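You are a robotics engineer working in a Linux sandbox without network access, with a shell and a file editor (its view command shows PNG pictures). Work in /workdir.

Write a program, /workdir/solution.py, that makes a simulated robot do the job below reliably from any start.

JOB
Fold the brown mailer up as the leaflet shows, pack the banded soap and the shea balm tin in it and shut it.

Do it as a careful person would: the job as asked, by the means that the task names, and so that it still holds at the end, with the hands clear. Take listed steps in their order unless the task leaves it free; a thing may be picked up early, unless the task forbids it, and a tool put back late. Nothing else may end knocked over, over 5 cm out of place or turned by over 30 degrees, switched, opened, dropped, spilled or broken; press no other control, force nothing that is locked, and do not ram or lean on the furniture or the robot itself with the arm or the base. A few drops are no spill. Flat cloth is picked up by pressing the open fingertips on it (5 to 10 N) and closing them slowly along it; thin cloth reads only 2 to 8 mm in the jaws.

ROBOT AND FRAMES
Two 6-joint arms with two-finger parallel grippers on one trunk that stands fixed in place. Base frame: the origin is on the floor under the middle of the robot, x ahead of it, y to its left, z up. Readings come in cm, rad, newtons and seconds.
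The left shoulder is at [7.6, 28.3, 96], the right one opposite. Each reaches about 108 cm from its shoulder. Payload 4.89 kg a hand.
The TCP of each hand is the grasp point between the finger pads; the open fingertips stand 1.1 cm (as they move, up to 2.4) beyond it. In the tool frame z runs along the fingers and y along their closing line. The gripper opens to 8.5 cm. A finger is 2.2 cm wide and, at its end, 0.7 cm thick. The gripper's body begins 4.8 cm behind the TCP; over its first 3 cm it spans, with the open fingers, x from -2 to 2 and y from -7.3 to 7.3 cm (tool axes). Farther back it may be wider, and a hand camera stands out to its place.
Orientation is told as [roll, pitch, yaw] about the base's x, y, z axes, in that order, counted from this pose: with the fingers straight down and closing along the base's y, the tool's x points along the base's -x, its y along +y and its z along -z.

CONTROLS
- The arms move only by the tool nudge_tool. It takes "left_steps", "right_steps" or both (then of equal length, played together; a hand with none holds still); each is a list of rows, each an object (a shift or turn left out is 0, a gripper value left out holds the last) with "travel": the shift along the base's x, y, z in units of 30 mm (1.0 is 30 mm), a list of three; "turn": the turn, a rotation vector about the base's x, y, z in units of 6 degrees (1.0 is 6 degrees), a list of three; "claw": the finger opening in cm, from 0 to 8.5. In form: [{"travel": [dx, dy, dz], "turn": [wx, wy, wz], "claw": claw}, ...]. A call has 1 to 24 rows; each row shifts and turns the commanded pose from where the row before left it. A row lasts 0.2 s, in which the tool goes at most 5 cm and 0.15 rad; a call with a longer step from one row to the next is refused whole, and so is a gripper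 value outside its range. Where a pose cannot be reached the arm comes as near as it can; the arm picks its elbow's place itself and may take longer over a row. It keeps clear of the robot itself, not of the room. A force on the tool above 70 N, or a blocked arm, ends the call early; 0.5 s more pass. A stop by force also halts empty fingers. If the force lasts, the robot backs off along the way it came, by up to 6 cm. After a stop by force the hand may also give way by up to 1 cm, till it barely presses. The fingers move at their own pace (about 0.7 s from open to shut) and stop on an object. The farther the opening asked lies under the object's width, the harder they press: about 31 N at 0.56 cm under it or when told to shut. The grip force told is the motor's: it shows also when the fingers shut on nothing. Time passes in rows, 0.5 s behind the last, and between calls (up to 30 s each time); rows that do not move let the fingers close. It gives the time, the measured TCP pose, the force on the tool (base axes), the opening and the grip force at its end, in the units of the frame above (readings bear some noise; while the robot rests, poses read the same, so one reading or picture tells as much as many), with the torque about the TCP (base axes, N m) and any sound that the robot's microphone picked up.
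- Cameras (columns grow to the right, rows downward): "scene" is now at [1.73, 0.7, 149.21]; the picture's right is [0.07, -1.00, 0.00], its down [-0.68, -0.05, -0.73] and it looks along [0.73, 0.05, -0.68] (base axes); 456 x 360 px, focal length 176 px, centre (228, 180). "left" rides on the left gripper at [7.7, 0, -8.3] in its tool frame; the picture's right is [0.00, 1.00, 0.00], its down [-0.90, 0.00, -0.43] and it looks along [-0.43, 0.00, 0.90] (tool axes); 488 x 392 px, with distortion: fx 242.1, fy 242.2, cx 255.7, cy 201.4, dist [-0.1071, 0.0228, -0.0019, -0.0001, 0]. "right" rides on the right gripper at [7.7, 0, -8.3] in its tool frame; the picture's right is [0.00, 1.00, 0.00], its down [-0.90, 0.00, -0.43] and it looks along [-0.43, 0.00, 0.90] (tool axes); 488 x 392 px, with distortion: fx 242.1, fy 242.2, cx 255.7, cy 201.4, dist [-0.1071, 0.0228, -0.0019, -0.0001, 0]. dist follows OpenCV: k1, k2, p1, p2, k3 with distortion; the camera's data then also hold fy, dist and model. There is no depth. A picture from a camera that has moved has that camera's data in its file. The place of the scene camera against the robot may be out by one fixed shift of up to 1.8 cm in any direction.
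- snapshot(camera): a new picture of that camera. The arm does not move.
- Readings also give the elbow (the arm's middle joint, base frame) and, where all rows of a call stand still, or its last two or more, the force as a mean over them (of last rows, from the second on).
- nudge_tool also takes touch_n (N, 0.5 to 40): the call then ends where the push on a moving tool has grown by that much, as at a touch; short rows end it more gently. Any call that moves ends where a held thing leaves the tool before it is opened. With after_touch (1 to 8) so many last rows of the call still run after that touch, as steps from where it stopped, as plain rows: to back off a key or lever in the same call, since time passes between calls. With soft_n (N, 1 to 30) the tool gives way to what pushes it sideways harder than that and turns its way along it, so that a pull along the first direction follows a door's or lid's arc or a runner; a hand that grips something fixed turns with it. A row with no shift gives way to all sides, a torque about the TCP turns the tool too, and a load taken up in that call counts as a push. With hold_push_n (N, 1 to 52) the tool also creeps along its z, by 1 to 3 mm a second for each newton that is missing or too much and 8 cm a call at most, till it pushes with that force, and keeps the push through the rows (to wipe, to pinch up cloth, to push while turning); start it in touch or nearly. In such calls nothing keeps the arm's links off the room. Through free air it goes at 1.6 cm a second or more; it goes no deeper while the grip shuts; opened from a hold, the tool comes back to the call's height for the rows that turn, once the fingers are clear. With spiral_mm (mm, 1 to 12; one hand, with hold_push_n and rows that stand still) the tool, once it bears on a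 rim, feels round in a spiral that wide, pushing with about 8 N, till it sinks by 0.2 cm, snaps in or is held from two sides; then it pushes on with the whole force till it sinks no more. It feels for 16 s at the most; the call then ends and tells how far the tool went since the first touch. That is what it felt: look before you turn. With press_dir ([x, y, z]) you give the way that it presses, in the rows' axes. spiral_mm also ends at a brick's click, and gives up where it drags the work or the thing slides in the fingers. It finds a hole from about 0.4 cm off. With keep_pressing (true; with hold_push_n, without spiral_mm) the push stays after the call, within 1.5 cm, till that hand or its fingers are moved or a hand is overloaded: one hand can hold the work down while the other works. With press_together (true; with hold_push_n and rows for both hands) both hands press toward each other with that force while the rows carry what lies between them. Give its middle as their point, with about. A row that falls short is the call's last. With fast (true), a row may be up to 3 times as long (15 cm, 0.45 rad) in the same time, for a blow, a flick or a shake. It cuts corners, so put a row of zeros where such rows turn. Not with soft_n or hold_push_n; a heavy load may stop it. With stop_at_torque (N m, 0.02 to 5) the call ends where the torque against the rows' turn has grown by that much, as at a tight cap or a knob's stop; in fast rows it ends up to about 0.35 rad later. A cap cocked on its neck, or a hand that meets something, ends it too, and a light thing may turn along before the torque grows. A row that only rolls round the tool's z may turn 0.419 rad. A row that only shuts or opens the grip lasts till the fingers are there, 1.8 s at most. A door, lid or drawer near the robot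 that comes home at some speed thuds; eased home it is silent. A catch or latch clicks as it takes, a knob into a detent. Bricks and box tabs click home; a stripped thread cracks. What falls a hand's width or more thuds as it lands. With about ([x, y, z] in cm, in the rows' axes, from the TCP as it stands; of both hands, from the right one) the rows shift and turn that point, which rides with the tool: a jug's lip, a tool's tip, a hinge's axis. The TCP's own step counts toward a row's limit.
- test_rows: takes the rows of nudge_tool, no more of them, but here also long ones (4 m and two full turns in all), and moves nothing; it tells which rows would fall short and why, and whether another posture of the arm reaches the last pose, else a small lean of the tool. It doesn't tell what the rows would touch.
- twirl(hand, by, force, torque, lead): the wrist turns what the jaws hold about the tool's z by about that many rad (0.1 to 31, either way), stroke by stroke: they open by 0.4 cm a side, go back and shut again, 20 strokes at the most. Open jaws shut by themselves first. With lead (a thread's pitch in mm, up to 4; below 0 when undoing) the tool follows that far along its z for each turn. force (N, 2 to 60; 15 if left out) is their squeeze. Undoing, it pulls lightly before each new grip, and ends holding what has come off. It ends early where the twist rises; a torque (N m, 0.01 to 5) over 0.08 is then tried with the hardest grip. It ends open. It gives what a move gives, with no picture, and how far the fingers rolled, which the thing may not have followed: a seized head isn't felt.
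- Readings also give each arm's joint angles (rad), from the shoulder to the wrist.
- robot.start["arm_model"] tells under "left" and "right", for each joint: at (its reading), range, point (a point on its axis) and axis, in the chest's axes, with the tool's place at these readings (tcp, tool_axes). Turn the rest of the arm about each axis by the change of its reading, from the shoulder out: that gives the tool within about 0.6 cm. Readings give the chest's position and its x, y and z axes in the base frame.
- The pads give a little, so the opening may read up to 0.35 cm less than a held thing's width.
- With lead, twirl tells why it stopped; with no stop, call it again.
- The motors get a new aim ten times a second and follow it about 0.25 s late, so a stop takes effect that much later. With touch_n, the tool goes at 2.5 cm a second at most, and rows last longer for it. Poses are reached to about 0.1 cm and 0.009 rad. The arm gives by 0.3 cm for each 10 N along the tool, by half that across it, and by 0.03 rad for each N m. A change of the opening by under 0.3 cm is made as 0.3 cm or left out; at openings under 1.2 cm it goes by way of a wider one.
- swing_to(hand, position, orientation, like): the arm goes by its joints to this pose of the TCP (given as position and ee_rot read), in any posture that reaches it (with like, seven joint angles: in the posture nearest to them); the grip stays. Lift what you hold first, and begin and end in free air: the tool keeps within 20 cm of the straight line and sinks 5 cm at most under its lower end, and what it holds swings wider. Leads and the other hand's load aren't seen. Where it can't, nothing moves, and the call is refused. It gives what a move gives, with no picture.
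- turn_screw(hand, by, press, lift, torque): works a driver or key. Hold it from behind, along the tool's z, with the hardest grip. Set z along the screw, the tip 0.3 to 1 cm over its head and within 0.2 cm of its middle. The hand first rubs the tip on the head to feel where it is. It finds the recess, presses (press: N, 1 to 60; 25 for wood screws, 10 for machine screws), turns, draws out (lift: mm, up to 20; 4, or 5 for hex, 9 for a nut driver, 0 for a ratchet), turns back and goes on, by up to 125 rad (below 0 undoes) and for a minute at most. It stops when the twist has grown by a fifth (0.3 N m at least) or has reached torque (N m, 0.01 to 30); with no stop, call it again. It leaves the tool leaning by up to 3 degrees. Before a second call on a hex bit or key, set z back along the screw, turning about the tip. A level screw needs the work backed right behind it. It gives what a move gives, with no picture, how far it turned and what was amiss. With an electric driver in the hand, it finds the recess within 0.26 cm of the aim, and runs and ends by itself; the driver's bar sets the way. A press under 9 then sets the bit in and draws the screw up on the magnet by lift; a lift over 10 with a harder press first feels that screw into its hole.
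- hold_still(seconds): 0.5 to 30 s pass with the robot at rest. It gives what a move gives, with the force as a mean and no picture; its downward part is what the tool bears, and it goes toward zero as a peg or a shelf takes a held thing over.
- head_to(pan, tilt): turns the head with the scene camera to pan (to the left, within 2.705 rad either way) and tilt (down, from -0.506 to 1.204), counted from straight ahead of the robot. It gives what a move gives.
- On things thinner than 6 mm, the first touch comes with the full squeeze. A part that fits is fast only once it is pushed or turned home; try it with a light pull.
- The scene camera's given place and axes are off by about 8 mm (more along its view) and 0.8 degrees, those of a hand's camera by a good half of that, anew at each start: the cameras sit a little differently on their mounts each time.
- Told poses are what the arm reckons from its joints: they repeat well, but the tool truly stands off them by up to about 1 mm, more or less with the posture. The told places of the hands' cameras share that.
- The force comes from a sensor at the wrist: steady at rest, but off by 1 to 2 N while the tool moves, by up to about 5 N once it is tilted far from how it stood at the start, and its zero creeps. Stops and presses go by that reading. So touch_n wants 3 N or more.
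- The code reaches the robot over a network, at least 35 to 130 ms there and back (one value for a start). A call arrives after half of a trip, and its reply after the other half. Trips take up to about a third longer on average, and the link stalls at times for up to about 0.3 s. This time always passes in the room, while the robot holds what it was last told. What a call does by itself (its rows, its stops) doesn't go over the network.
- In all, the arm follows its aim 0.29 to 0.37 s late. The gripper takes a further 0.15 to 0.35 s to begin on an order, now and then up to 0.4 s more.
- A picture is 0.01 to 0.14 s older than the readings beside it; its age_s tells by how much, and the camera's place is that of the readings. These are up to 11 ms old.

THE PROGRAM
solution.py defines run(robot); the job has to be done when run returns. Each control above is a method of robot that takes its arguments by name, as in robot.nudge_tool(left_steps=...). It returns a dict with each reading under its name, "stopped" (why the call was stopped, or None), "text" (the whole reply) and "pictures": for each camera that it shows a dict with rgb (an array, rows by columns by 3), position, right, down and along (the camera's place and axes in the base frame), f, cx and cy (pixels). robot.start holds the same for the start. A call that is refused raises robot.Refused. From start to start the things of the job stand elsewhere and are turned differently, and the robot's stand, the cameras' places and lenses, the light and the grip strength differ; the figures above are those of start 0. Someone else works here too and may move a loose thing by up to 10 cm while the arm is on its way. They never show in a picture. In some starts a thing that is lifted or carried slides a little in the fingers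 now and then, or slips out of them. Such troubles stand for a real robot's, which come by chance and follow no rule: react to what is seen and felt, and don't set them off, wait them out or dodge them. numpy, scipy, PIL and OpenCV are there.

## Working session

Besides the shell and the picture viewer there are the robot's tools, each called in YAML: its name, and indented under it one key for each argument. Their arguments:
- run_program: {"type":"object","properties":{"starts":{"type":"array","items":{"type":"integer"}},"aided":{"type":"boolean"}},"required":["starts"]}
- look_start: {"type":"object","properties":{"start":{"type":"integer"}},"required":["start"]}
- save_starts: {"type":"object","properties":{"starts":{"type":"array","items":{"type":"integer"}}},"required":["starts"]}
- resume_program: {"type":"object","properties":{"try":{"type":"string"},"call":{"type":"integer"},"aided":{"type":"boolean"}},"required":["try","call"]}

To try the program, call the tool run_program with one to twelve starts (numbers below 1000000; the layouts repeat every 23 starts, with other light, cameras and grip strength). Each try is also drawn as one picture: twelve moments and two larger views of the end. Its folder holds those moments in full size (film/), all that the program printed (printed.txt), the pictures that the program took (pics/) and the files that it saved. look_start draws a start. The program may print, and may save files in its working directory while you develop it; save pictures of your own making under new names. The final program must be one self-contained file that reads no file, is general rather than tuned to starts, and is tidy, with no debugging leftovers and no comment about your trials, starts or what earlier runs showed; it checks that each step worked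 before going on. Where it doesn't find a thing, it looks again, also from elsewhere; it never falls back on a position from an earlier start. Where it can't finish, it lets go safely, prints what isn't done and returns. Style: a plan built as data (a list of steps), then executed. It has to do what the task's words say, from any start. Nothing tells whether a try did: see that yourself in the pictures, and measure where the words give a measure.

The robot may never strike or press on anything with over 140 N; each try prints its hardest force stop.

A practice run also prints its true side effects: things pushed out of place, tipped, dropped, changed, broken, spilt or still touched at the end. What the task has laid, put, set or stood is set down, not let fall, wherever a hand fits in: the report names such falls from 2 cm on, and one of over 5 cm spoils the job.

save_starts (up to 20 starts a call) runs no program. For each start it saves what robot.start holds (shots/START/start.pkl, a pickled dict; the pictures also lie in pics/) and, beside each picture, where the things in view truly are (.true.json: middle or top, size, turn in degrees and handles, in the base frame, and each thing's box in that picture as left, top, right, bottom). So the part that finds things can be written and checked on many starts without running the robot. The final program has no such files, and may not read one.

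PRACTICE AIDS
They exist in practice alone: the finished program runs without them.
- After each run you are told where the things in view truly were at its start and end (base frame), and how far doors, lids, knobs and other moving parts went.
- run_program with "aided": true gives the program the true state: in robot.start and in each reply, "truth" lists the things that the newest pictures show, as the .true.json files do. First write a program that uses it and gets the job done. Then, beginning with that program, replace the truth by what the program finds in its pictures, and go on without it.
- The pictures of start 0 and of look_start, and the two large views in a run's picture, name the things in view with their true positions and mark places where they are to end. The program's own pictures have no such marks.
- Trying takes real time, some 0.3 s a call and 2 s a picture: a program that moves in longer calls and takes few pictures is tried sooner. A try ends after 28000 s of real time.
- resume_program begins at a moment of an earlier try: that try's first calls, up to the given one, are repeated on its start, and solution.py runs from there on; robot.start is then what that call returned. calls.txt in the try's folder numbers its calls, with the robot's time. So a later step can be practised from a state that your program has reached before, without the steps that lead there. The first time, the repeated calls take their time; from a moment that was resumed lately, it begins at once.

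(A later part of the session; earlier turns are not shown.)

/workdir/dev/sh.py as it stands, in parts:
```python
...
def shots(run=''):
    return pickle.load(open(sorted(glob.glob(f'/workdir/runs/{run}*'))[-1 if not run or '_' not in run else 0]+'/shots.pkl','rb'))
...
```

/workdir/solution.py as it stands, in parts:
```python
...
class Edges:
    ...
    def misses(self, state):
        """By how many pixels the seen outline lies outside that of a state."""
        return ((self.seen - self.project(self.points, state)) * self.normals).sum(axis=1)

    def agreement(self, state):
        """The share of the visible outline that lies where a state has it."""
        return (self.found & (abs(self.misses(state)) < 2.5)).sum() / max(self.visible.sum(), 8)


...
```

```bash
cd /workdir && cat dev/hook.py
```

```text
# ---- dev hook
import sys, pickle, time, json, base64
LOG = open('log.txt', 'w')
def log(*a): print(*a, file=LOG); LOG.flush()
SHORT = {'front wall':'F','back wall':'B','lid':'L','tuck flap':'T','left outer wall':'lo','left wall top':'lt','left inner wall':'li','right outer wall':'ro','right wall top':'rt','right inner wall':'ri','left front ear':'lfe','right front ear':'rfe','left back ear':'lbe','right back ear':'rbe','left lid wing':'lw','right lid wing':'rw'}
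class Spy:
    def __init__(s, r, n): s.r = r; s.start = r.start; s.Refused = r.Refused; s.n = n; s.shown = {}; s.job = None; s.was = {}; s.shots = []
    def __getattr__(s, name):
        def call(**k):
            f = sys._getframe(1); who = []
            while f:
                if f.f_code.co_name not in ('<lambda>', 'move', 'move_both', 'work_side', 'snap', 'wait', 'set_claw', 'look_at_mailer', 'look_at_table'): who.append(f'{f.f_code.co_name}:{f.f_lineno}')
                f = f.f_back
            if getattr(s.r, 'dry', 0) is True: s.r.tag = who[0] + '<' + who[1]; s.r.job = s.job
            o = getattr(s.r, name)(**k); s.n += 1; j = s.job; t = f"#{s.n} {who[0][:6]}{who[0][who[0].index(':'):]}"
            if not j or not j.state: return o
            inv = np.linalg.inv(j.frame); T = {x['name']: x for x in o.get('truth', [])}
            if name == 'snapshot': t += ' snap'; s.shots.append(dict(n=s.n, who=who[:3], state=dict(j.state), truth=T, shot=o['pictures'][k['camera']], near=k['camera'] == j.near))
            else:
                for side, h in j.hands.items():
                    moving = any(np.abs(r['travel'] + r['turn']).max() > 1e-6 or 'claw' in r for r in k.get(h + '_steps', [])); F = inv[:3, :3] @ o[h + '_force']; w = o[h + '_gripper_width']
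                    if moving:
                        R = Rotation.from_euler('xyz', o[h + '_ee_rot']).as_matrix() @ HAND_DOWN
                        t += ' %s(%.1f %.1f %.1f)' % ('NF'[side > 0], *apply(inv, o[h + '_position'] + finger_overhang(w) * R[:, 2])) + (f' w{w:.2f}' if w > 0.02 else '')
                    if np.linalg.norm(F) > 3.5: t += ' %s[%.0f %.0f %.0f]' % ('nf'[side > 0], *F)
            if 'brown mailer' in T:
                m = T['brown mailer']; d = vec(*apply(inv, vec(*m['centre']))[:2], (m['yaw'] - j.state['yaw'] + 180) % 360 - 180, m['tilt'])
                if (abs(d - s.was.get('m', 0)) > (0.15, 0.15, 1.1, 1.1)).any(): t += ' OFF(%.1f %.1f y%.0f t%d)' % tuple(d); s.was['m'] = d
            for n in ('banded soap', 'shea balm tin'):
                if n in T and np.linalg.norm(vec(*T[n]['centre']) - s.was.get(n, 0)) > 0.35:
                    s.was[n] = T[n]['centre']; t += ' %s(%.1f %.1f %.1f y%d t%d)' % (n.split()[-1], *apply(inv, vec(*T[n]['centre'])), (T[n]['yaw'] - j.state['yaw']) % 180, T[n]['tilt'])
            for n, v in SHORT.items():
                if 'brown mailer ' + n in T:
                    a = T['brown mailer ' + n]['now']
                    if abs(a - s.shown.get(v, 0)) > 1.4: t += f' {v}={a:.0f}'; s.shown[v] = a
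            extra = [l for l in o['text'].split('\n') if l and name != 'snapshot' and not l.startswith(('clock', 'left_', 'right_', 'chest', 'head', 'left joints', 'right joints', 'stops so far'))]
            log(t, *['touch' if 'as much as was' in e else 'LEFT-TOOL' if 'left the tool' in e else e[:150] for e in extra])
            return o
        return call
def run(robot):
    t0 = time.time(); first, n, saved = pickle.loads(base64.b64decode(RESUME)) if RESUME else (0, 0, None)
    spy = Spy(robot, n)
    if saved:
        spy.start = {**saved.pop('start'), **robot.start}; aim = saved.pop('aim')
        first = [s.name for s in PLAN].index(first)
    job = spy.job = Job(spy)
    if saved:
        job.__dict__.update(saved); job.items = {k: Find(*v) for k, v in job.items.items()}; job.arms.aim = {h: Pose(*p) for h, p in aim.items()}
    marks = {}; globals()['print'] = lambda *a, **k: (__import__('builtins').print(*a, **k), k or log('PRINT', *a))
    try:
        for index, step in list(enumerate(PLAN))[first:]:
            d = {k: v for k, v in job.__dict__.items() if k not in ('robot', 'arms')}
            d.update(items={k: tuple(v) for k, v in job.items.items()}, aim={h: tuple(p) for h, p in job.arms.aim.items()},
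                     start={k: v for k, v in {**spy.start, **job.arms.reply}.items() if k not in ('pictures', 'truth')})
            marks[index] = pickle.dumps((step.name, spy.n, d)); log(f'== {index} {step.name} (call {spy.n})')
            if index == STOP: break
            if not attempt(job, step): log('FAILED'); break
            if step.action is survey: log('z %.2f' % job.state['z'], 'work', job.work[:2, 3].round(1), round(bearing(job.work[:, 0])), 'span', job.free_span, 'near', job.near)
        else: log('DONE')
    finally:
        if getattr(robot, 'dry', 0) is not True: pickle.dump(marks, open('marks.pkl', 'wb')); pickle.dump(spy.shots, open('shots.pkl', 'wb'))
        log('end', ' '.join(f'{k}={v:.0f}' for k, v in spy.shown.items()), 'real %.0f s' % (time.time() - t0))
```

```bash
cd /workdir && cat > dev/t14.py <<'E'
import glob, pickle, numpy as np, ast, builtins
def load(d):
    g = {}
    exec(''.join(open(f).read() for f in sorted(glob.glob(d + '/*.py'))), g); return g
A, B = load('bak/src_055'), load('src')
for run in ('055_start46', '055_start63'):
    S = pickle.load(open(f'runs/{run}/shots.pkl', 'rb'))
    worst = 0
    for s in S:
        r = []
        for g in (A, B):
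            p = g['Picture'](s['shot']); e = g['Edges'](p, s['state'], 3)
            r.append(np.r_[e.agreement(s['state']), e.misses(s['state'])[e.found]])
        worst = max(worst, abs(r[0] - r[1]).max())
    r = []
    for g in (A, B):
        ps = [g['Picture'](s['shot']) for s in S[:3]]
        st = S[4]['state']
        r.append(np.r_[g['find_table_edge'](ps, st, np.array([[7.6, 28.3, 96], [7.6, -28.3, 96]])).ravel(), g['search'](ps[0], g['BLANK'], g['placing'](st)[:3, 3], 16, st).place])
    print(run, len(S), worst, abs(r[0] - r[1]).max())
# unused / undefined names
src = open('solution.py').read(); tree = ast.parse(src)
defs = set()
for n in tree.body:
    if isinstance(n, (ast.FunctionDef, ast.ClassDef)): defs.add(n.name)
    elif isinstance(n, ast.Assign):
        defs |= {x.id for t in n.targets for x in ast.walk(t) if isinstance(x, ast.Name)}
    elif isinstance(n, (ast.Import, ast.ImportFrom)): defs |= {a.asname or a.name for a in n.names}
loads = {x.id for x in ast.walk(tree) if isinstance(x, ast.Name) and isinstance(x.ctx, ast.Load)}
print('unused globals', defs - loads)
attrs = {x.attr for x in ast.walk(tree) if isinstance(x, ast.Attribute) and isinstance(x.ctx, ast.Load)}
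print('unused methods', {f.name for c in tree.body if isinstance(c, ast.ClassDef) for f in c.body if isinstance(f, ast.FunctionDef)} - attrs)
import symtable
def walk(t):
    for s in t.get_symbols():
        if s.is_global() and s.is_referenced() and s.get_name() not in defs and not hasattr(builtins, s.get_name()): print('undefined', t.get_name(), s.get_name())
    for c in t.get_children(): walk(c)
walk(symtable.symtable(src, 's', 'exec'))
for f in ast.walk(tree):
    if isinstance(f, ast.FunctionDef):
        st = {x.id for x in ast.walk(f) if isinstance(x, ast.Name) and isinstance(x.ctx, ast.Store)} | {a.arg for a in f.args.args}
        ld = {x.id for x in ast.walk(f) if isinstance(x, ast.Name) and isinstance(x.ctx, ast.Load)}
        if st - ld - {'_', 'self'}: print('unused local', f.name, st - ld - {'_'})
E
python3 dev/t14.py; grep -n "open(\|truth\|pickle\|start [0-9]" solution.py; cp -r src bak/src_056; cp solution.py bak/final_056.py
```

```text
055_start46 45 0 0.0
055_start63 46 0 0.0
unused globals {'run'}
unused methods {'__init__'}
undefined top name
undefined top panel
undefined top angle
undefined top points
```

run_program:
  starts: [104,113,119,122,123,124,128,135,137,140,152,154]

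```text
start 104: the program ran to its end; ended at 618 s after 251 calls; force stops 0; side effects: none; picture: runs/056_start104/film.png
truly, at the start (base frame, cm): brown mailer middle [58.5, -33.5, 74.1], turned -58.0 degrees; banded soap middle [47.9, -63.0, 75.0], turned 23.0 degrees; brown mailer inside top [58.8, -33.3, 74.3], turned -58.0 degrees; shea balm tin middle [72.7, -57.0, 74.9], turned 132.0 degrees; gift tray middle [62.5, 7.5, 75.4], turned -90.0 degrees; brown mailer left inner wall middle [48.9, -18.2, 74.1], turned to -0.0 degrees (shut 90.0, open 0.0); brown mailer left lid wing middle [66.8, -16.8, 74.1], turned to 0.0 degrees (shut 90.0, open 0.0); brown mailer left back ear middle [59.5, -20.2, 74.1], turned to 0.0 degrees (shut 90.0, open 0.0); brown mailer left wall top middle [50.5, -20.8, 74.1], turned to -0.0 degrees (shut 90.0, open 0.0); brown mailer left outer wall middle [52.2, -23.6, 74.1], turned to -0.0 degrees (shut 90.0, open 0.0); brown mailer lid middle [72.0, -25.1, 74.1], turned to -0.0 degrees (shut 90.0, open 0.0); brown mailer left front ear middle [46.1, -28.6, 74.1], turned to -0.0 degrees (shut 90.0, open 0.0); brown mailer back wall middle [65.3, -29.3, 74.1], turned to -0.0 degrees (shut 90.0, open 0.0); brown mailer tuck flap middle [78.4, -21.1, 74.1], turned to -0.0 degrees (shut 90.0, open 0.0)
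truly, at the end (base frame, cm): brown mailer middle [53.3, -36.4, 74.1], turned -91.0 degrees; banded soap middle [53.5, -32.6, 75.3], turned 0.0 degrees; brown mailer left wall top middle [53.4, -27.9, 79.9], turned to 90.7 degrees (shut 90.0, open 0.0); brown mailer left front ear middle [50.4, -27.9, 76.9], turned to 89.8 degrees (shut 90.0, open 0.0); brown mailer left outer wall middle [53.4, -27.6, 77.1], turned to 89.5 degrees (shut 90.0, open 0.0); brown mailer left lid wing middle [53.5, -28.9, 77.7], turned to 94.1 degrees (shut 90.0, open 0.0); brown mailer left inner wall middle [53.4, -28.3, 77.1], turned to 88.5 degrees (shut 90.0, open 0.0); brown mailer lid middle [53.3, -36.4, 79.8], turned to 90.9 degrees (shut 90.0, open 0.0); brown mailer front wall middle [48.1, -36.4, 77.0], turned to 89.3 degrees (shut 90.0, open 0.0); brown mailer right wall top middle [53.2, -45.0, 79.9], turned to 92.6 degrees (shut 90.0, open 0.0); brown mailer right outer wall middle [53.2, -45.3, 77.1], turned to 89.5 degrees (shut 90.0, open 0.0); brown mailer right lid wing middle [53.3, -44.0, 77.7], turned to 94.9 degrees (shut 90.0, open 0.0); brown mailer right inner wall middle [53.2, -44.6, 77.1], turned to 86.7 degrees (shut 90.0, open 0.0); brown mailer back wall middle [58.4, -36.5, 77.1], turned to 91.1 degrees (shut 90.0, open 0.0); gift tray middle [62.5, 7.5, 75.4], turned -90.0 degrees
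truly, parts that move: brown mailer left inner wall turns from 90 (shut) to 0 (open) degrees: -0 at the start, -0 to 110 on the way, 88.5 at the end; brown mailer left lid wing turns from 90 (shut) to 0 (open) degrees: 0 at the start, 0 to 161.5 on the way, 94.1 at the end; brown mailer left back ear turns from 90 (shut) to 0 (open) degrees: 0 at the start, -78.8 to 159.1 on the way, 89.8 at the end; brown mailer left wall top turns from 90 (shut) to 0 (open) degrees: -0 at the start, -0 to 99 on the way, 90.7 at the end; brown mailer left outer wall turns from 90 (shut) to 0 (open) degrees: -0 at the start, -0 to 90.5 on the way, 89.5 at the end; brown mailer lid turns from 90 (shut) to 0 (open) degrees: -0 at the start, -49 to 90.9 on the way, 90.9 at the end; brown mailer left front ear turns from 90 (shut) to 0 (open) degrees: -0 at the start, -14.9 to 157.2 on the way, 89.8 at the end; brown mailer back wall turns from 90 (shut) to 0 (open) degrees: -0 at the start, -5.9 to 161.4 on the way, 91.1 at the end
The mailer is folded, packed and shut.

start 113: the program ran to its end; ended at 679 s after 289 calls; force stops 0; side effects: none; picture: runs/056_start113/film.png
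truly, at the start (base frame, cm): brown mailer middle [57.0, -3.4, 74.2], turned -93.0 degrees; banded soap middle [69.3, -40.2, 75.0], turned 84.0 degrees; brown mailer inside top [57.4, -3.4, 74.3], turned -93.0 degrees; shea balm tin middle [63.4, -27.9, 74.9], turned 72.0 degrees; brown mailer left outer wall middle [57.5, 8.3, 74.2], turned to -0.0 degrees (shut 90.0, open 0.0); brown mailer right inner wall middle [56.2, -21.5, 74.2], turned to -0.0 degrees (shut 90.0, open 0.0); brown mailer left wall top middle [57.7, 11.5, 74.2], turned to -0.0 degrees (shut 90.0, open 0.0); brown mailer left front ear middle [49.6, 7.7, 74.2], turned to -0.0 degrees (shut 90.0, open 0.0); brown mailer left inner wall middle [57.8, 14.7, 74.2], turned to -0.0 degrees (shut 90.0, open 0.0); brown mailer left back ear middle [65.4, 7.0, 74.2], turned to -0.0 degrees (shut 90.0, open 0.0); brown mailer front wall middle [49.0, -3.1, 74.2], turned to -0.0 degrees (shut 90.0, open 0.0); brown mailer back wall middle [65.1, -3.8, 74.2], turned to -0.0 degrees (shut 90.0, open 0.0); brown mailer right wall top middle [56.3, -18.4, 74.2], turned to -0.0 degrees (shut 90.0, open 0.0); brown mailer right front ear middle [48.6, -13.8, 74.2], turned to -0.0 degrees (shut 90.0, open 0.0); brown mailer left lid wing middle [73.4, 5.7, 74.2], turned to -0.0 degrees (shut 90.0, open 0.0); brown mailer right outer wall middle [56.5, -15.2, 74.2], turned to -0.0 degrees (shut 90.0, open 0.0)
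truly, at the end (base frame, cm): brown mailer middle [53.2, -25.2, 74.1], turned -89.0 degrees; brown mailer left wall top middle [53.1, -16.7, 80.0], turned to 89.5 degrees (shut 90.0, open 0.0); brown mailer left front ear middle [50.2, -16.7, 76.9], turned to 89.5 degrees (shut 90.0, open 0.0); brown mailer left outer wall middle [53.1, -16.4, 77.1], turned to 89.5 degrees (shut 90.0, open 0.0); brown mailer left lid wing middle [53.2, -17.6, 77.7], turned to 92.8 degrees (shut 90.0, open 0.0); brown mailer left inner wall middle [53.2, -17.1, 77.1], turned to 89.8 degrees (shut 90.0, open 0.0); brown mailer lid middle [53.3, -25.2, 79.8], turned to 90.4 degrees (shut 90.0, open 0.0); brown mailer tuck flap middle [48.3, -25.3, 77.1], turned to 89.1 degrees (shut 90.0, open 0.0); brown mailer front wall middle [48.0, -25.3, 77.0], turned to 89.3 degrees (shut 90.0, open 0.0); brown mailer back wall middle [58.3, -25.2, 77.1], turned to 91.0 degrees (shut 90.0, open 0.0); brown mailer right wall top middle [53.3, -33.7, 79.9], turned to 92.8 degrees (shut 90.0, open 0.0); brown mailer right lid wing middle [53.4, -32.8, 77.7], turned to 92.9 degrees (shut 90.0, open 0.0); brown mailer right inner wall middle [53.3, -33.4, 77.1], turned to 86.5 degrees (shut 90.0, open 0.0); brown mailer right outer wall middle [53.3, -34.1, 77.1], turned to 89.5 degrees (shut 90.0, open 0.0); gift tray middle [62.5, 27.5, 75.4], turned -90.0 degrees
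truly, parts that move: brown mailer left outer wall turns from 90 (shut) to 0 (open) degrees: -0 at the start, -0.1 to 90.5 on the way, 89.5 at the end; brown mailer right inner wall turns from 90 (shut) to 0 (open) degrees: -0 at the start, -0 to 108.4 on the way, 86.5 at the end; brown mailer left wall top turns from 90 (shut) to 0 (open) degrees: -0 at the start, -0 to 99.2 on the way, 89.5 at the end; brown mailer left front ear turns from 90 (shut) to 0 (open) degrees: -0 at the start, -12.5 to 156.1 on the way, 89.5 at the end; brown mailer left inner wall turns from 90 (shut) to 0 (open) degrees: -0 at the start, -0 to 108.8 on the way, 89.8 at the end; brown mailer left back ear turns from 90 (shut) to 0 (open) degrees: -0 at the start, -78.8 to 157.8 on the way, 89.4 at the end; brown mailer front wall turns from 90 (shut) to 0 (open) degrees: -0 at the start, -3.3 to 140.8 on the way, 89.3 at the end; brown mailer back wall turns from 90 (shut) to 0 (open) degrees: -0 at the start, -3.9 to 161.2 on the way, 91 at the end
clear the mailer's way: the shea balm tin is not in the fingers
The mailer is folded, packed and shut.

start 119: the program ran to its end; ended at 620 s after 263 calls; force stops 0; side effects: none; picture: runs/056_start119/film.png
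truly, at the start (base frame, cm): brown mailer middle [79.2, 14.1, 74.2], turned -37.0 degrees; banded soap middle [94.1, 7.8, 75.3], turned -30.0 degrees; brown mailer inside top [79.5, 14.5, 74.3], turned -37.0 degrees; shea balm tin middle [94.5, 19.7, 75.2], turned -77.0 degrees; brown mailer left inner wall middle [64.8, 25.1, 74.2], turned to -0.0 degrees (shut 90.0, open 0.0); brown mailer left back ear middle [75.5, 26.9, 74.1], turned to 0.0 degrees (shut 90.0, open 0.0); brown mailer left lid wing middle [81.1, 32.8, 74.1], turned to 0.0 degrees (shut 90.0, open 0.0); brown mailer left wall top middle [67.3, 23.2, 74.2], turned to -0.0 degrees (shut 90.0, open 0.0); brown mailer left outer wall middle [69.9, 21.3, 74.2], turned to -0.0 degrees (shut 90.0, open 0.0); brown mailer left front ear middle [65.9, 14.4, 74.2], turned to -0.0 degrees (shut 90.0, open 0.0); brown mailer back wall middle [84.1, 20.6, 74.1], turned to 0.0 degrees (shut 90.0, open 0.0); brown mailer lid middle [88.9, 26.8, 74.1], turned to 0.0 degrees (shut 90.0, open 0.0); brown mailer tuck flap middle [93.4, 32.8, 74.1], turned to -0.0 degrees (shut 90.0, open 0.0); gift tray middle [49.5, 60.1, 75.4], turned -45.0 degrees; brown mailer right front ear middle [83.0, 1.3, 74.2], turned to -0.0 degrees (shut 90.0, open 0.0); brown mailer front wall middle [74.3, 7.8, 74.2], turned to -0.0 degrees (shut 90.0, open 0.0)
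truly, at the end (base frame, cm): brown mailer right wall top middle [83.2, 7.8, 80.0], turned to 89.6 degrees (shut 90.0, open 0.0); brown mailer right outer wall middle [83.3, 7.5, 77.1], turned to 89.5 degrees (shut 90.0, open 0.0); brown mailer right inner wall middle [83.1, 8.2, 77.1], turned to 89.7 degrees (shut 90.0, open 0.0); brown mailer right lid wing middle [83.0, 8.9, 77.7], turned to 96.3 degrees (shut 90.0, open 0.0); brown mailer front wall middle [75.9, 14.7, 77.0], turned to 89.2 degrees (shut 90.0, open 0.0); brown mailer lid middle [81.0, 16.1, 79.8], turned to 91.0 degrees (shut 90.0, open 0.0); brown mailer tuck flap middle [76.2, 14.7, 77.0], turned to 88.6 degrees (shut 90.0, open 0.0); brown mailer left wall top middle [78.6, 24.3, 79.9], turned to 91.8 degrees (shut 90.0, open 0.0); brown mailer back wall middle [85.8, 17.4, 77.1], turned to 91.2 degrees (shut 90.0, open 0.0); brown mailer left lid wing middle [79.0, 23.3, 77.6], turned to 93.9 degrees (shut 90.0, open 0.0); brown mailer left outer wall middle [78.6, 24.6, 77.1], turned to 89.5 degrees (shut 90.0, open 0.0)
truly, parts that move: brown mailer left inner wall turns from 90 (shut) to 0 (open) degrees: -0 at the start, -0 to 104.8 on the way, 87.5 at the end; brown mailer left back ear turns from 90 (shut) to 0 (open) degrees: 0 at the start, -77.4 to 157.1 on the way, 89.5 at the end; brown mailer left lid wing turns from 90 (shut) to 0 (open) degrees: 0 at the start, -8 to 160.6 on the way, 93.9 at the end; brown mailer left wall top turns from 90 (shut) to 0 (open) degrees: -0 at the start, -0 to 99 on the way, 91.8 at the end; brown mailer left outer wall turns from 90 (shut) to 0 (open) degrees: -0 at the start, -0.1 to 90.5 on the way, 89.5 at the end; brown mailer left front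 ear turns from 90 (shut) to 0 (open) degrees: -0 at the start, -11.6 to 159.9 on the way, 89.4 at the end; brown mailer back wall turns from 90 (shut) to 0 (open) degrees: 0 at the start, -3.4 to 160.7 on the way, 91.2 at the end; brown mailer lid turns from 90 (shut) to 0 (open) degrees: 0 at the start, -46.9 to 91 on the way, 91 at the end
The mailer is folded, packed and shut.

start 122: the program ran to its end; ended at 625 s after 256 calls; force stops 0; side effects: none; picture: runs/056_start122/film.png
truly, at the start (base frame, cm): brown mailer middle [73.8, 17.9, 74.1], turned -38.0 degrees; banded soap middle [104.8, 5.3, 75.0], turned 147.0 degrees; brown mailer inside top [74.0, 18.2, 74.3], turned -38.0 degrees; shea balm tin middle [95.7, 0.6, 74.9], turned 22.0 degrees; brown mailer left inner wall middle [59.5, 29.1, 74.1], turned to -0.0 degrees (shut 90.0, open 0.0); brown mailer left wall top middle [62.0, 27.2, 74.1], turned to -0.0 degrees (shut 90.0, open 0.0); gift tray middle [53.0, 49.5, 75.4], turned -45.0 degrees; brown mailer left outer wall middle [64.5, 25.2, 74.1], turned to -0.0 degrees (shut 90.0, open 0.0); brown mailer left back ear middle [70.2, 30.8, 74.1], turned to 0.0 degrees (shut 90.0, open 0.0); brown mailer left lid wing middle [76.0, 36.5, 74.1], turned to 0.0 degrees (shut 90.0, open 0.0); brown mailer left front ear middle [60.5, 18.3, 74.1], turned to -0.0 degrees (shut 90.0, open 0.0); brown mailer back wall middle [78.8, 24.3, 74.1], turned to -0.0 degrees (shut 90.0, open 0.0); brown mailer lid middle [83.6, 30.5, 74.1], turned to -0.0 degrees (shut 90.0, open 0.0); brown mailer front wall middle [68.8, 11.6, 74.1], turned to 0.0 degrees (shut 90.0, open 0.0); brown mailer tuck flap middle [88.3, 36.4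, 74.1], turned to -0.0 degrees (shut 90.0, open 0.0)
truly, at the end (base frame, cm): brown mailer right wall top middle [76.0, 7.0, 80.0], turned to 90.2 degrees (shut 90.0, open 0.0); brown mailer right outer wall middle [76.1, 6.6, 77.1], turned to 89.5 degrees (shut 90.0, open 0.0); brown mailer right lid wing middle [75.9, 7.9, 77.7], turned to 94.7 degrees (shut 90.0, open 0.0); brown mailer right inner wall middle [75.9, 7.3, 77.1], turned to 89.1 degrees (shut 90.0, open 0.0); brown mailer front wall middle [68.8, 13.8, 77.0], turned to 89.4 degrees (shut 90.0, open 0.0); brown mailer lid middle [73.9, 15.2, 79.8], turned to 90.9 degrees (shut 90.0, open 0.0); brown mailer tuck flap middle [69.1, 13.9, 77.1], turned to 88.6 degrees (shut 90.0, open 0.0); brown mailer left wall top middle [71.5, 23.4, 79.9], turned to 92.9 degrees (shut 90.0, open 0.0); brown mailer left lid wing middle [71.9, 22.6, 77.7], turned to 92.1 degrees (shut 90.0, open 0.0); brown mailer left outer wall middle [71.5, 23.7, 77.1], turned to 89.5 degrees (shut 90.0, open 0.0); gift tray middle [53.0, 49.5, 75.4], turned -45.0 degrees
truly, parts that move: brown mailer left inner wall turns from 90 (shut) to 0 (open) degrees: -0 at the start, -0 to 107.4 on the way, 86.4 at the end; brown mailer left wall top turns from 90 (shut) to 0 (open) degrees: -0 at the start, -0 to 98.9 on the way, 92.9 at the end; brown mailer left outer wall turns from 90 (shut) to 0 (open) degrees: -0 at the start, -0.1 to 90.5 on the way, 89.5 at the end; brown mailer left back ear turns from 90 (shut) to 0 (open) degrees: 0 at the start, -77.8 to 154.5 on the way, 89.4 at the end; brown mailer left lid wing turns from 90 (shut) to 0 (open) degrees: 0 at the start, -8.2 to 158.4 on the way, 92.1 at the end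; brown mailer left front ear turns from 90 (shut) to 0 (open) degrees: -0 at the start, -13.8 to 162.1 on the way, 89.4 at the end; brown mailer back wall turns from 90 (shut) to 0 (open) degrees: -0 at the start, -3.4 to 160.8 on the way, 90.8 at the end; brown mailer lid turns from 90 (shut) to 0 (open) degrees: -0 at the start, -47.4 to 90.9 on the way, 90.9 at the end
The mailer is folded, packed and shut.

start 123: the program ran to its end; ended at 622 s after 266 calls; force stops 0; side effects: none; picture: runs/056_start123/film.png
truly, at the start (base frame, cm): brown mailer middle [74.2, 25.9, 74.1], turned -27.0 degrees; banded soap middle [93.9, -1.0, 75.0], turned -136.0 degrees; brown mailer inside top [74.4, 26.2, 74.3], turned -27.0 degrees; shea balm tin middle [102.0, 15.3, 74.9], turned -10.0 degrees; brown mailer left inner wall middle [58.0, 34.0, 74.1], turned to -0.0 degrees (shut 90.0, open 0.0); brown mailer left wall top middle [60.8, 32.6, 74.1], turned to -0.0 degrees (shut 90.0, open 0.0); brown mailer left outer wall middle [63.7, 31.2, 74.1], turned to -0.0 degrees (shut 90.0, open 0.0); gift tray middle [53.0, 56.6, 75.4], turned -45.0 degrees; brown mailer left back ear middle [68.2, 37.8, 74.1], turned to 0.0 degrees (shut 90.0, open 0.0); brown mailer left front ear middle [61.1, 23.6, 74.1], turned to -0.0 degrees (shut 90.0, open 0.0); brown mailer left lid wing middle [72.6, 44.6, 74.1], turned to 0.0 degrees (shut 90.0, open 0.0); brown mailer back wall middle [77.8, 33.1, 74.1], turned to -0.0 degrees (shut 90.0, open 0.0); brown mailer front wall middle [70.6, 18.7, 74.1], turned to 0.0 degrees (shut 90.0, open 0.0); brown mailer lid middle [81.4, 40.1, 74.1], turned to -0.0 degrees (shut 90.0, open 0.0); brown mailer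 tuck flap middle [84.8, 46.8, 74.1], turned to -0.0 degrees (shut 90.0, open 0.0)
truly, at the end (base frame, cm): brown mailer right wall top middle [77.2, 14.1, 80.0], turned to 89.6 degrees (shut 90.0, open 0.0); brown mailer right outer wall middle [77.3, 13.8, 77.1], turned to 89.5 degrees (shut 90.0, open 0.0); brown mailer right lid wing middle [77.0, 15.1, 77.7], turned to 94.3 degrees (shut 90.0, open 0.0); brown mailer right inner wall middle [77.1, 14.5, 77.1], turned to 89.7 degrees (shut 90.0, open 0.0); brown mailer tuck flap middle [70.2, 21.0, 77.2], turned to 89.3 degrees (shut 90.0, open 0.0); brown mailer lid middle [75.0, 22.3, 79.8], turned to 90.3 degrees (shut 90.0, open 0.0); brown mailer front wall middle [70.0, 20.9, 77.0], turned to 89.4 degrees (shut 90.0, open 0.0); brown mailer left wall top middle [72.7, 30.5, 79.9], turned to 91.7 degrees (shut 90.0, open 0.0); brown mailer back wall middle [79.9, 23.7, 77.1], turned to 91.0 degrees (shut 90.0, open 0.0); brown mailer left lid wing middle [73.0, 29.7, 77.7], turned to 92.8 degrees (shut 90.0, open 0.0); brown mailer left outer wall middle [72.6, 30.8, 77.1], turned to 89.5 degrees (shut 90.0, open 0.0); gift tray middle [53.0, 56.6, 75.4], turned -45.0 degrees
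truly, parts that move: brown mailer left inner wall turns from 90 (shut) to 0 (open) degrees: -0 at the start, -0 to 108.7 on the way, 87.6 at the end; brown mailer left wall top turns from 90 (shut) to 0 (open) degrees: -0 at the start, -0 to 98.6 on the way, 91.7 at the end; brown mailer left outer wall turns from 90 (shut) to 0 (open) degrees: -0 at the start, -0 to 90.5 on the way, 89.5 at the end; brown mailer left back ear turns from 90 (shut) to 0 (open) degrees: 0 at the start, -77.2 to 155.6 on the way, 89.4 at the end; brown mailer left front ear turns from 90 (shut) to 0 (open) degrees: -0 at the start, -13.8 to 159.2 on the way, 89.4 at the end; brown mailer left lid wing turns from 90 (shut) to 0 (open) degrees: 0 at the start, -8.4 to 159.7 on the way, 92.8 at the end; brown mailer back wall turns from 90 (shut) to 0 (open) degrees: -0 at the start, -3.6 to 160.7 on the way, 91 at the end; brown mailer front wall turns from 90 (shut) to 0 (open) degrees: 0 at the start, -5.8 to 141.5 on the way, 89.4 at the end
The mailer is folded, packed and shut.

start 124: the program ran to its end; ended at 602 s after 249 calls; force stops 0; side effects: none; picture: runs/056_start124/film.png
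truly, at the start (base frame, cm): brown mailer middle [83.2, 27.2, 74.1], turned -66.0 degrees; banded soap middle [106.2, 16.7, 75.0], turned 131.0 degrees; brown mailer inside top [83.5, 27.4, 74.3], turned -66.0 degrees; shea balm tin middle [90.3, 10.1, 75.2], turned -155.0 degrees; brown mailer left front ear middle [71.5, 33.7, 74.1], turned to -0.0 degrees (shut 90.0, open 0.0); brown mailer left inner wall middle [75.7, 43.7, 74.1], turned to 0.0 degrees (shut 90.0, open 0.0); brown mailer left wall top middle [77.0, 40.8, 74.1], turned to 0.0 degrees (shut 90.0, open 0.0); brown mailer left outer wall middle [78.3, 37.9, 74.1], turned to -0.0 degrees (shut 90.0, open 0.0); brown mailer front wall middle [75.9, 23.9, 74.1], turned to -0.0 degrees (shut 90.0, open 0.0); gift tray middle [56.6, 60.1, 75.4], turned -45.0 degrees; brown mailer left back ear middle [85.9, 40.2, 74.1], turned to 0.0 degrees (shut 90.0, open 0.0); brown mailer right front ear middle [80.4, 14.1, 74.2], turned to -0.0 degrees (shut 90.0, open 0.0); brown mailer back wall middle [90.5, 30.5, 74.1], turned to -0.0 degrees (shut 90.0, open 0.0)
truly, at the end (base frame, cm): brown mailer right wall top middle [82.0, 15.8, 80.0], turned to 88.6 degrees (shut 90.0, open 0.0); brown mailer right outer wall middle [82.1, 15.5, 77.1], turned to 89.5 degrees (shut 90.0, open 0.0); brown mailer right lid wing middle [81.9, 16.7, 77.8], turned to 92.6 degrees (shut 90.0, open 0.0); brown mailer right inner wall middle [82.0, 16.2, 77.1], turned to 90.7 degrees (shut 90.0, open 0.0); brown mailer tuck flap middle [75.2, 22.9, 77.2], turned to 89.5 degrees (shut 90.0, open 0.0); brown mailer lid middle [80.0, 24.1, 79.9], turned to 90.1 degrees (shut 90.0, open 0.0); brown mailer front wall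 middle [74.9, 22.8, 77.0], turned to 89.4 degrees (shut 90.0, open 0.0); brown mailer left wall top middle [77.8, 32.3, 80.0], turned to 89.9 degrees (shut 90.0, open 0.0); brown mailer left lid wing middle [78.1, 31.5, 77.8], turned to 92.6 degrees (shut 90.0, open 0.0); brown mailer left outer wall middle [77.7, 32.6, 77.1], turned to 89.5 degrees (shut 90.0, open 0.0); gift tray middle [56.6, 60.1, 75.4], turned -45.0 degrees
truly, parts that move: brown mailer left front ear turns from 90 (shut) to 0 (open) degrees: -0 at the start, -12 to 157.3 on the way, 89.4 at the end; brown mailer left inner wall turns from 90 (shut) to 0 (open) degrees: 0 at the start, 0 to 109.6 on the way, 89.4 at the end; brown mailer left wall top turns from 90 (shut) to 0 (open) degrees: 0 at the start, 0 to 97.1 on the way, 89.9 at the end; brown mailer left outer wall turns from 90 (shut) to 0 (open) degrees: -0 at the start, -0.1 to 90.5 on the way, 89.5 at the end; brown mailer front wall turns from 90 (shut) to 0 (open) degrees: -0 at the start, -6.1 to 140.6 on the way, 89.4 at the end; brown mailer left back ear turns from 90 (shut) to 0 (open) degrees: 0 at the start, -77.3 to 155.3 on the way, 89.4 at the end; brown mailer right front ear turns from 90 (shut) to 0 (open) degrees: -0 at the start, -12 to 157.3 on the way, 89.6 at the end; brown mailer back wall turns from 90 (shut) to 0 (open) degrees: -0 at the start, -3.7 to 160.7 on the way, 90.9 at the end
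The mailer is folded, packed and shut.

start 128: the program ran to its end; ended at 660 s after 287 calls; force stops 0; side effects: none; picture: runs/056_start128/film.png
truly, at the start (base frame, cm): brown mailer middle [72.2, 18.9, 74.2], turned -21.0 degrees; banded soap middle [95.1, -6.5, 75.0], turned -119.0 degrees; brown mailer inside top [72.4, 19.3, 74.3], turned -21.0 degrees; shea balm tin middle [102.7, 16.1, 74.9], turned -137.0 degrees; brown mailer left lid wing middle [68.9, 37.4, 74.2], turned to -0.0 degrees (shut 90.0, open 0.0); brown mailer left back ear middle [65.1, 30.2, 74.2], turned to -0.0 degrees (shut 90.0, open 0.0); brown mailer lid middle [78.0, 33.8, 74.2], turned to 0.0 degrees (shut 90.0, open 0.0); brown mailer back wall middle [75.2, 26.5, 74.2], turned to -0.0 degrees (shut 90.0, open 0.0); brown mailer tuck flap middle [80.7, 40.8, 74.1], turned to 0.0 degrees (shut 90.0, open 0.0); brown mailer left outer wall middle [61.3, 23.2, 74.2], turned to -0.0 degrees (shut 90.0, open 0.0); brown mailer left wall top middle [58.3, 24.4, 74.2], turned to -0.0 degrees (shut 90.0, open 0.0); gift tray middle [53.0, 49.5, 75.4], turned -45.0 degrees; brown mailer left inner wall middle [55.3, 25.5, 74.2], turned to -0.0 degrees (shut 90.0, open 0.0); brown mailer right lid wing middle [87.2, 30.3, 74.2], turned to -0.0 degrees (shut 90.0, open 0.0); brown mailer left front ear middle [59.4, 15.4, 74.2], turned to -0.0 degrees (shut 90.0, open 0.0); brown mailer right back ear middle [85.1, 22.4, 74.2], turned to -0.0 degrees (shut 90.0, open 0.0)
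truly, at the end (base frame, cm): brown mailer right wall top middle [76.5, 7.3, 79.9], turned to 91.4 degrees (shut 90.0, open 0.0); brown mailer right outer wall middle [76.6, 7.0, 77.1], turned to 89.5 degrees (shut 90.0, open 0.0); brown mailer right lid wing middle [76.3, 8.2, 77.7], turned to 90.7 degrees (shut 90.0, open 0.0); brown mailer right inner wall middle [76.4, 7.7, 77.1], turned to 87.9 degrees (shut 90.0, open 0.0); brown mailer tuck flap middle [69.5, 14.2, 77.2], turned to 89.5 degrees (shut 90.0, open 0.0); brown mailer front wall middle [69.2, 14.1, 77.0], turned to 89.3 degrees (shut 90.0, open 0.0); brown mailer lid middle [74.2, 15.5, 79.8], turned to 90.1 degrees (shut 90.0, open 0.0); brown mailer left wall top middle [71.8, 23.7, 79.9], turned to 92.9 degrees (shut 90.0, open 0.0); brown mailer left lid wing middle [72.2, 22.8, 77.7], turned to 93.2 degrees (shut 90.0, open 0.0); brown mailer left outer wall middle [71.8, 24.1, 77.1], turned to 89.5 degrees (shut 90.0, open 0.0); gift tray middle [53.0, 49.5, 75.4], turned -45.0 degrees
truly, parts that move: brown mailer left lid wing turns from 90 (shut) to 0 (open) degrees: -0 at the start, -8.5 to 160.1 on the way, 93.2 at the end; brown mailer left back ear turns from 90 (shut) to 0 (open) degrees: -0 at the start, -77.9 to 156 on the way, 89.5 at the end; brown mailer lid turns from 90 (shut) to 0 (open) degrees: 0 at the start, -47.1 to 90.1 on the way, 90.1 at the end; brown mailer back wall turns from 90 (shut) to 0 (open) degrees: -0 at the start, -3.4 to 160.9 on the way, 91 at the end; brown mailer tuck flap turns from 90 (shut) to 0 (open) degrees: 0 at the start, -2.9 to 112.7 on the way, 89.5 at the end; brown mailer left outer wall turns from 90 (shut) to 0 (open) degrees: -0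 at the start, -0.1 to 90.5 on the way, 89.5 at the end; brown mailer left wall top turns from 90 (shut) to 0 (open) degrees: -0 at the start, -0 to 98.5 on the way, 92.9 at the end; brown mailer left inner wall turns from 90 (shut) to 0 (open) degrees: -0 at the start, -0 to 108.8 on the way, 86.4 at the end
pack the tin: the shea balm tin is not in the fingers
The mailer is folded, packed and shut.

start 135: the program ran to its end; ended at 630 s after 265 calls; force stops 0; side effects: none; picture: runs/056_start135/film.png
truly, at the start (base frame, cm): brown mailer middle [76.2, 25.5, 74.2], turned -12.0 degrees; banded soap middle [93.7, 4.8, 75.0], turned 117.0 degrees; brown mailer inside top [76.3, 25.8, 74.3], turned -12.0 degrees; shea balm tin middle [105.5, 21.7, 74.9], turned -47.0 degrees; brown mailer left back ear middle [67.2, 35.4, 74.2], turned to -0.0 degrees (shut 90.0, open 0.0); brown mailer left inner wall middle [58.4, 29.1, 74.2], turned to -0.0 degrees (shut 90.0, open 0.0); brown mailer left lid wing middle [69.8, 43.1, 74.2], turned to -0.0 degrees (shut 90.0, open 0.0); brown mailer left wall top middle [61.5, 28.5, 74.2], turned to -0.0 degrees (shut 90.0, open 0.0); gift tray middle [49.5, 60.1, 75.4], turned -45.0 degrees; brown mailer left outer wall middle [64.7, 27.8, 74.2], turned to -0.0 degrees (shut 90.0, open 0.0); brown mailer lid middle [79.4, 41.1, 74.2], turned to 0.0 degrees (shut 90.0, open 0.0); brown mailer back wall middle [77.8, 33.4, 74.2], turned to -0.0 degrees (shut 90.0, open 0.0); brown mailer left front ear middle [64.1, 19.9, 74.2], turned to -0.0 degrees (shut 90.0, open 0.0); brown mailer tuck flap middle [80.9, 48.4, 74.1], turned to 0.0 degrees (shut 90.0, open 0.0); brown mailer front wall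 middle [74.6, 17.6, 74.2], turned to -0.0 degrees (shut 90.0, open 0.0)
truly, at the end (base frame, cm): brown mailer right wall top middle [76.4, 14.9, 80.0], turned to 89.1 degrees (shut 90.0, open 0.0); brown mailer right outer wall middle [76.5, 14.6, 77.1], turned to 89.5 degrees (shut 90.0, open 0.0); brown mailer right inner wall middle [76.3, 15.3, 77.1], turned to 90.1 degrees (shut 90.0, open 0.0); brown mailer right lid wing middle [76.2, 16.0, 77.6], turned to 96.6 degrees (shut 90.0, open 0.0); brown mailer front wall middle [69.1, 21.7, 77.0], turned to 89.4 degrees (shut 90.0, open 0.0); brown mailer lid middle [74.1, 23.1, 79.7], turned to 91.4 degrees (shut 90.0, open 0.0); brown mailer left wall top middle [71.7, 31.3, 79.9], turned to 92.7 degrees (shut 90.0, open 0.0); brown mailer back wall middle [79.0, 24.5, 77.1], turned to 91.0 degrees (shut 90.0, open 0.0); brown mailer left lid wing middle [72.1, 30.4, 77.6], turned to 94.2 degrees (shut 90.0, open 0.0); brown mailer left outer wall middle [71.6, 31.6, 77.1], turned to 89.5 degrees (shut 90.0, open 0.0); gift tray middle [49.5, 60.1, 75.4], turned -45.0 degrees
truly, parts that move: brown mailer left back ear turns from 90 (shut) to 0 (open) degrees: -0 at the start, -78.2 to 157.2 on the way, 89.5 at the end; brown mailer left inner wall turns from 90 (shut) to 0 (open) degrees: -0 at the start, -0 to 107.8 on the way, 86.6 at the end; brown mailer left lid wing turns from 90 (shut) to 0 (open) degrees: -0 at the start, -8.9 to 161.7 on the way, 94.2 at the end; brown mailer left wall top turns from 90 (shut) to 0 (open) degrees: -0 at the start, -0 to 98.5 on the way, 92.7 at the end; brown mailer left outer wall turns from 90 (shut) to 0 (open) degrees: -0 at the start, -0.1 to 90.5 on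 the way, 89.5 at the end; brown mailer lid turns from 90 (shut) to 0 (open) degrees: 0 at the start, -47.7 to 91.4 on the way, 91.4 at the end; brown mailer back wall turns from 90 (shut) to 0 (open) degrees: -0 at the start, -3.4 to 161 on the way, 91 at the end; brown mailer left front ear turns from 90 (shut) to 0 (open) degrees: -0 at the start, -11.6 to 160.3 on the way, 89.4 at the end
The mailer is folded, packed and shut.

start 137: the program ran to its end; ended at 627 s after 256 calls; force stops 0; side effects: none; picture: runs/056_start137/film.png
truly, at the start (base frame, cm): brown mailer middle [78.1, 17.4, 74.1], turned -24.0 degrees; banded soap middle [93.3, 8.2, 75.3], turned -154.0 degrees; brown mailer inside top [78.3, 17.8, 74.3], turned -24.0 degrees; shea balm tin middle [101.0, 23.0, 74.9], turned -134.0 degrees; brown mailer left back ear middle [71.4, 29.0, 74.1], turned to 0.0 degrees (shut 90.0, open 0.0); brown mailer left lid wing middle [75.5, 36.0, 74.1], turned to 0.0 degrees (shut 90.0, open 0.0); brown mailer left inner wall middle [61.5, 24.7, 74.1], turned to 0.0 degrees (shut 90.0, open 0.0); brown mailer front wall middle [74.9, 10.1, 74.2], turned to 0.0 degrees (shut 90.0, open 0.0); brown mailer left wall top middle [64.4, 23.4, 74.1], turned to 0.0 degrees (shut 90.0, open 0.0); brown mailer left outer wall middle [67.3, 22.1, 74.1], turned to 0.0 degrees (shut 90.0, open 0.0); brown mailer left front ear middle [65.1, 14.5, 74.2], turned to -0.0 degrees (shut 90.0, open 0.0); brown mailer right front ear middle [84.8, 5.8, 74.2], turned to -0.0 degrees (shut 90.0, open 0.0); brown mailer back wall middle [81.3, 24.8, 74.1], turned to -0.0 degrees (shut 90.0, open 0.0); brown mailer lid middle [84.5, 32.0, 74.1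], turned to -0.0 degrees (shut 90.0, open 0.0); brown mailer tuck flap middle [87.5, 38.9, 74.1], turned to -0.0 degrees (shut 90.0, open 0.0); gift tray middle [46.0, 56.6, 75.4], turned -45.0 degrees
truly, at the end (base frame, cm): brown mailer right wall top middle [73.8, 9.8, 80.0], turned to 88.9 degrees (shut 90.0, open 0.0); brown mailer right outer wall middle [73.9, 9.5, 77.1], turned to 89.5 degrees (shut 90.0, open 0.0); brown mailer right inner wall middle [73.7, 10.2, 77.1], turned to 90.4 degrees (shut 90.0, open 0.0); brown mailer right lid wing middle [73.7, 10.8, 77.6], turned to 93.9 degrees (shut 90.0, open 0.0); brown mailer lid middle [71.6, 18.1, 79.7], turned to 91.5 degrees (shut 90.0, open 0.0); brown mailer front wall middle [66.6, 16.7, 77.0], turned to 89.3 degrees (shut 90.0, open 0.0); brown mailer left wall top middle [69.4, 26.3, 79.9], turned to 92.9 degrees (shut 90.0, open 0.0); brown mailer back wall middle [76.5, 19.4, 77.1], turned to 91.1 degrees (shut 90.0, open 0.0); brown mailer left lid wing middle [69.7, 25.4, 77.6], turned to 93.7 degrees (shut 90.0, open 0.0); brown mailer left outer wall middle [69.3, 26.6, 77.1], turned to 89.5 degrees (shut 90.0, open 0.0); gift tray middle [46.0, 56.6, 75.4], turned -45.0 degrees
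truly, parts that move: brown mailer left back ear turns from 90 (shut) to 0 (open) degrees: 0 at the start, -77.1 to 153.8 on the way, 89.5 at the end; brown mailer left lid wing turns from 90 (shut) to 0 (open) degrees: 0 at the start, -7.5 to 160.6 on the way, 93.7 at the end; brown mailer left inner wall turns from 90 (shut) to 0 (open) degrees: 0 at the start, 0 to 108.9 on the way, 86.4 at the end; brown mailer front wall turns from 90 (shut) to 0 (open) degrees: 0 at the start, -5.4 to 141 on the way, 89.3 at the end; brown mailer left wall top turns from 90 (shut) to 0 (open) degrees: 0 at the start, 0 to 98.7 on the way, 92.9 at the end; brown mailer left outer wall turns from 90 (shut) to 0 (open) degrees: 0 at the start, -0.1 to 90.5 on the way, 89.5 at the end; brown mailer left front ear turns from 90 (shut) to 0 (open) degrees: -0 at the start, -12.9 to 161.1 on the way, 89.4 at the end; brown mailer right front ear turns from 90 (shut) to 0 (open) degrees: -0 at the start, -12.9 to 156.7 on the way, 89.4 at the end
The mailer is folded, packed and shut.

start 140: the program ran to its end; ended at 635 s after 263 calls; force stops 0; side effects: none; picture: runs/056_start140/film.png
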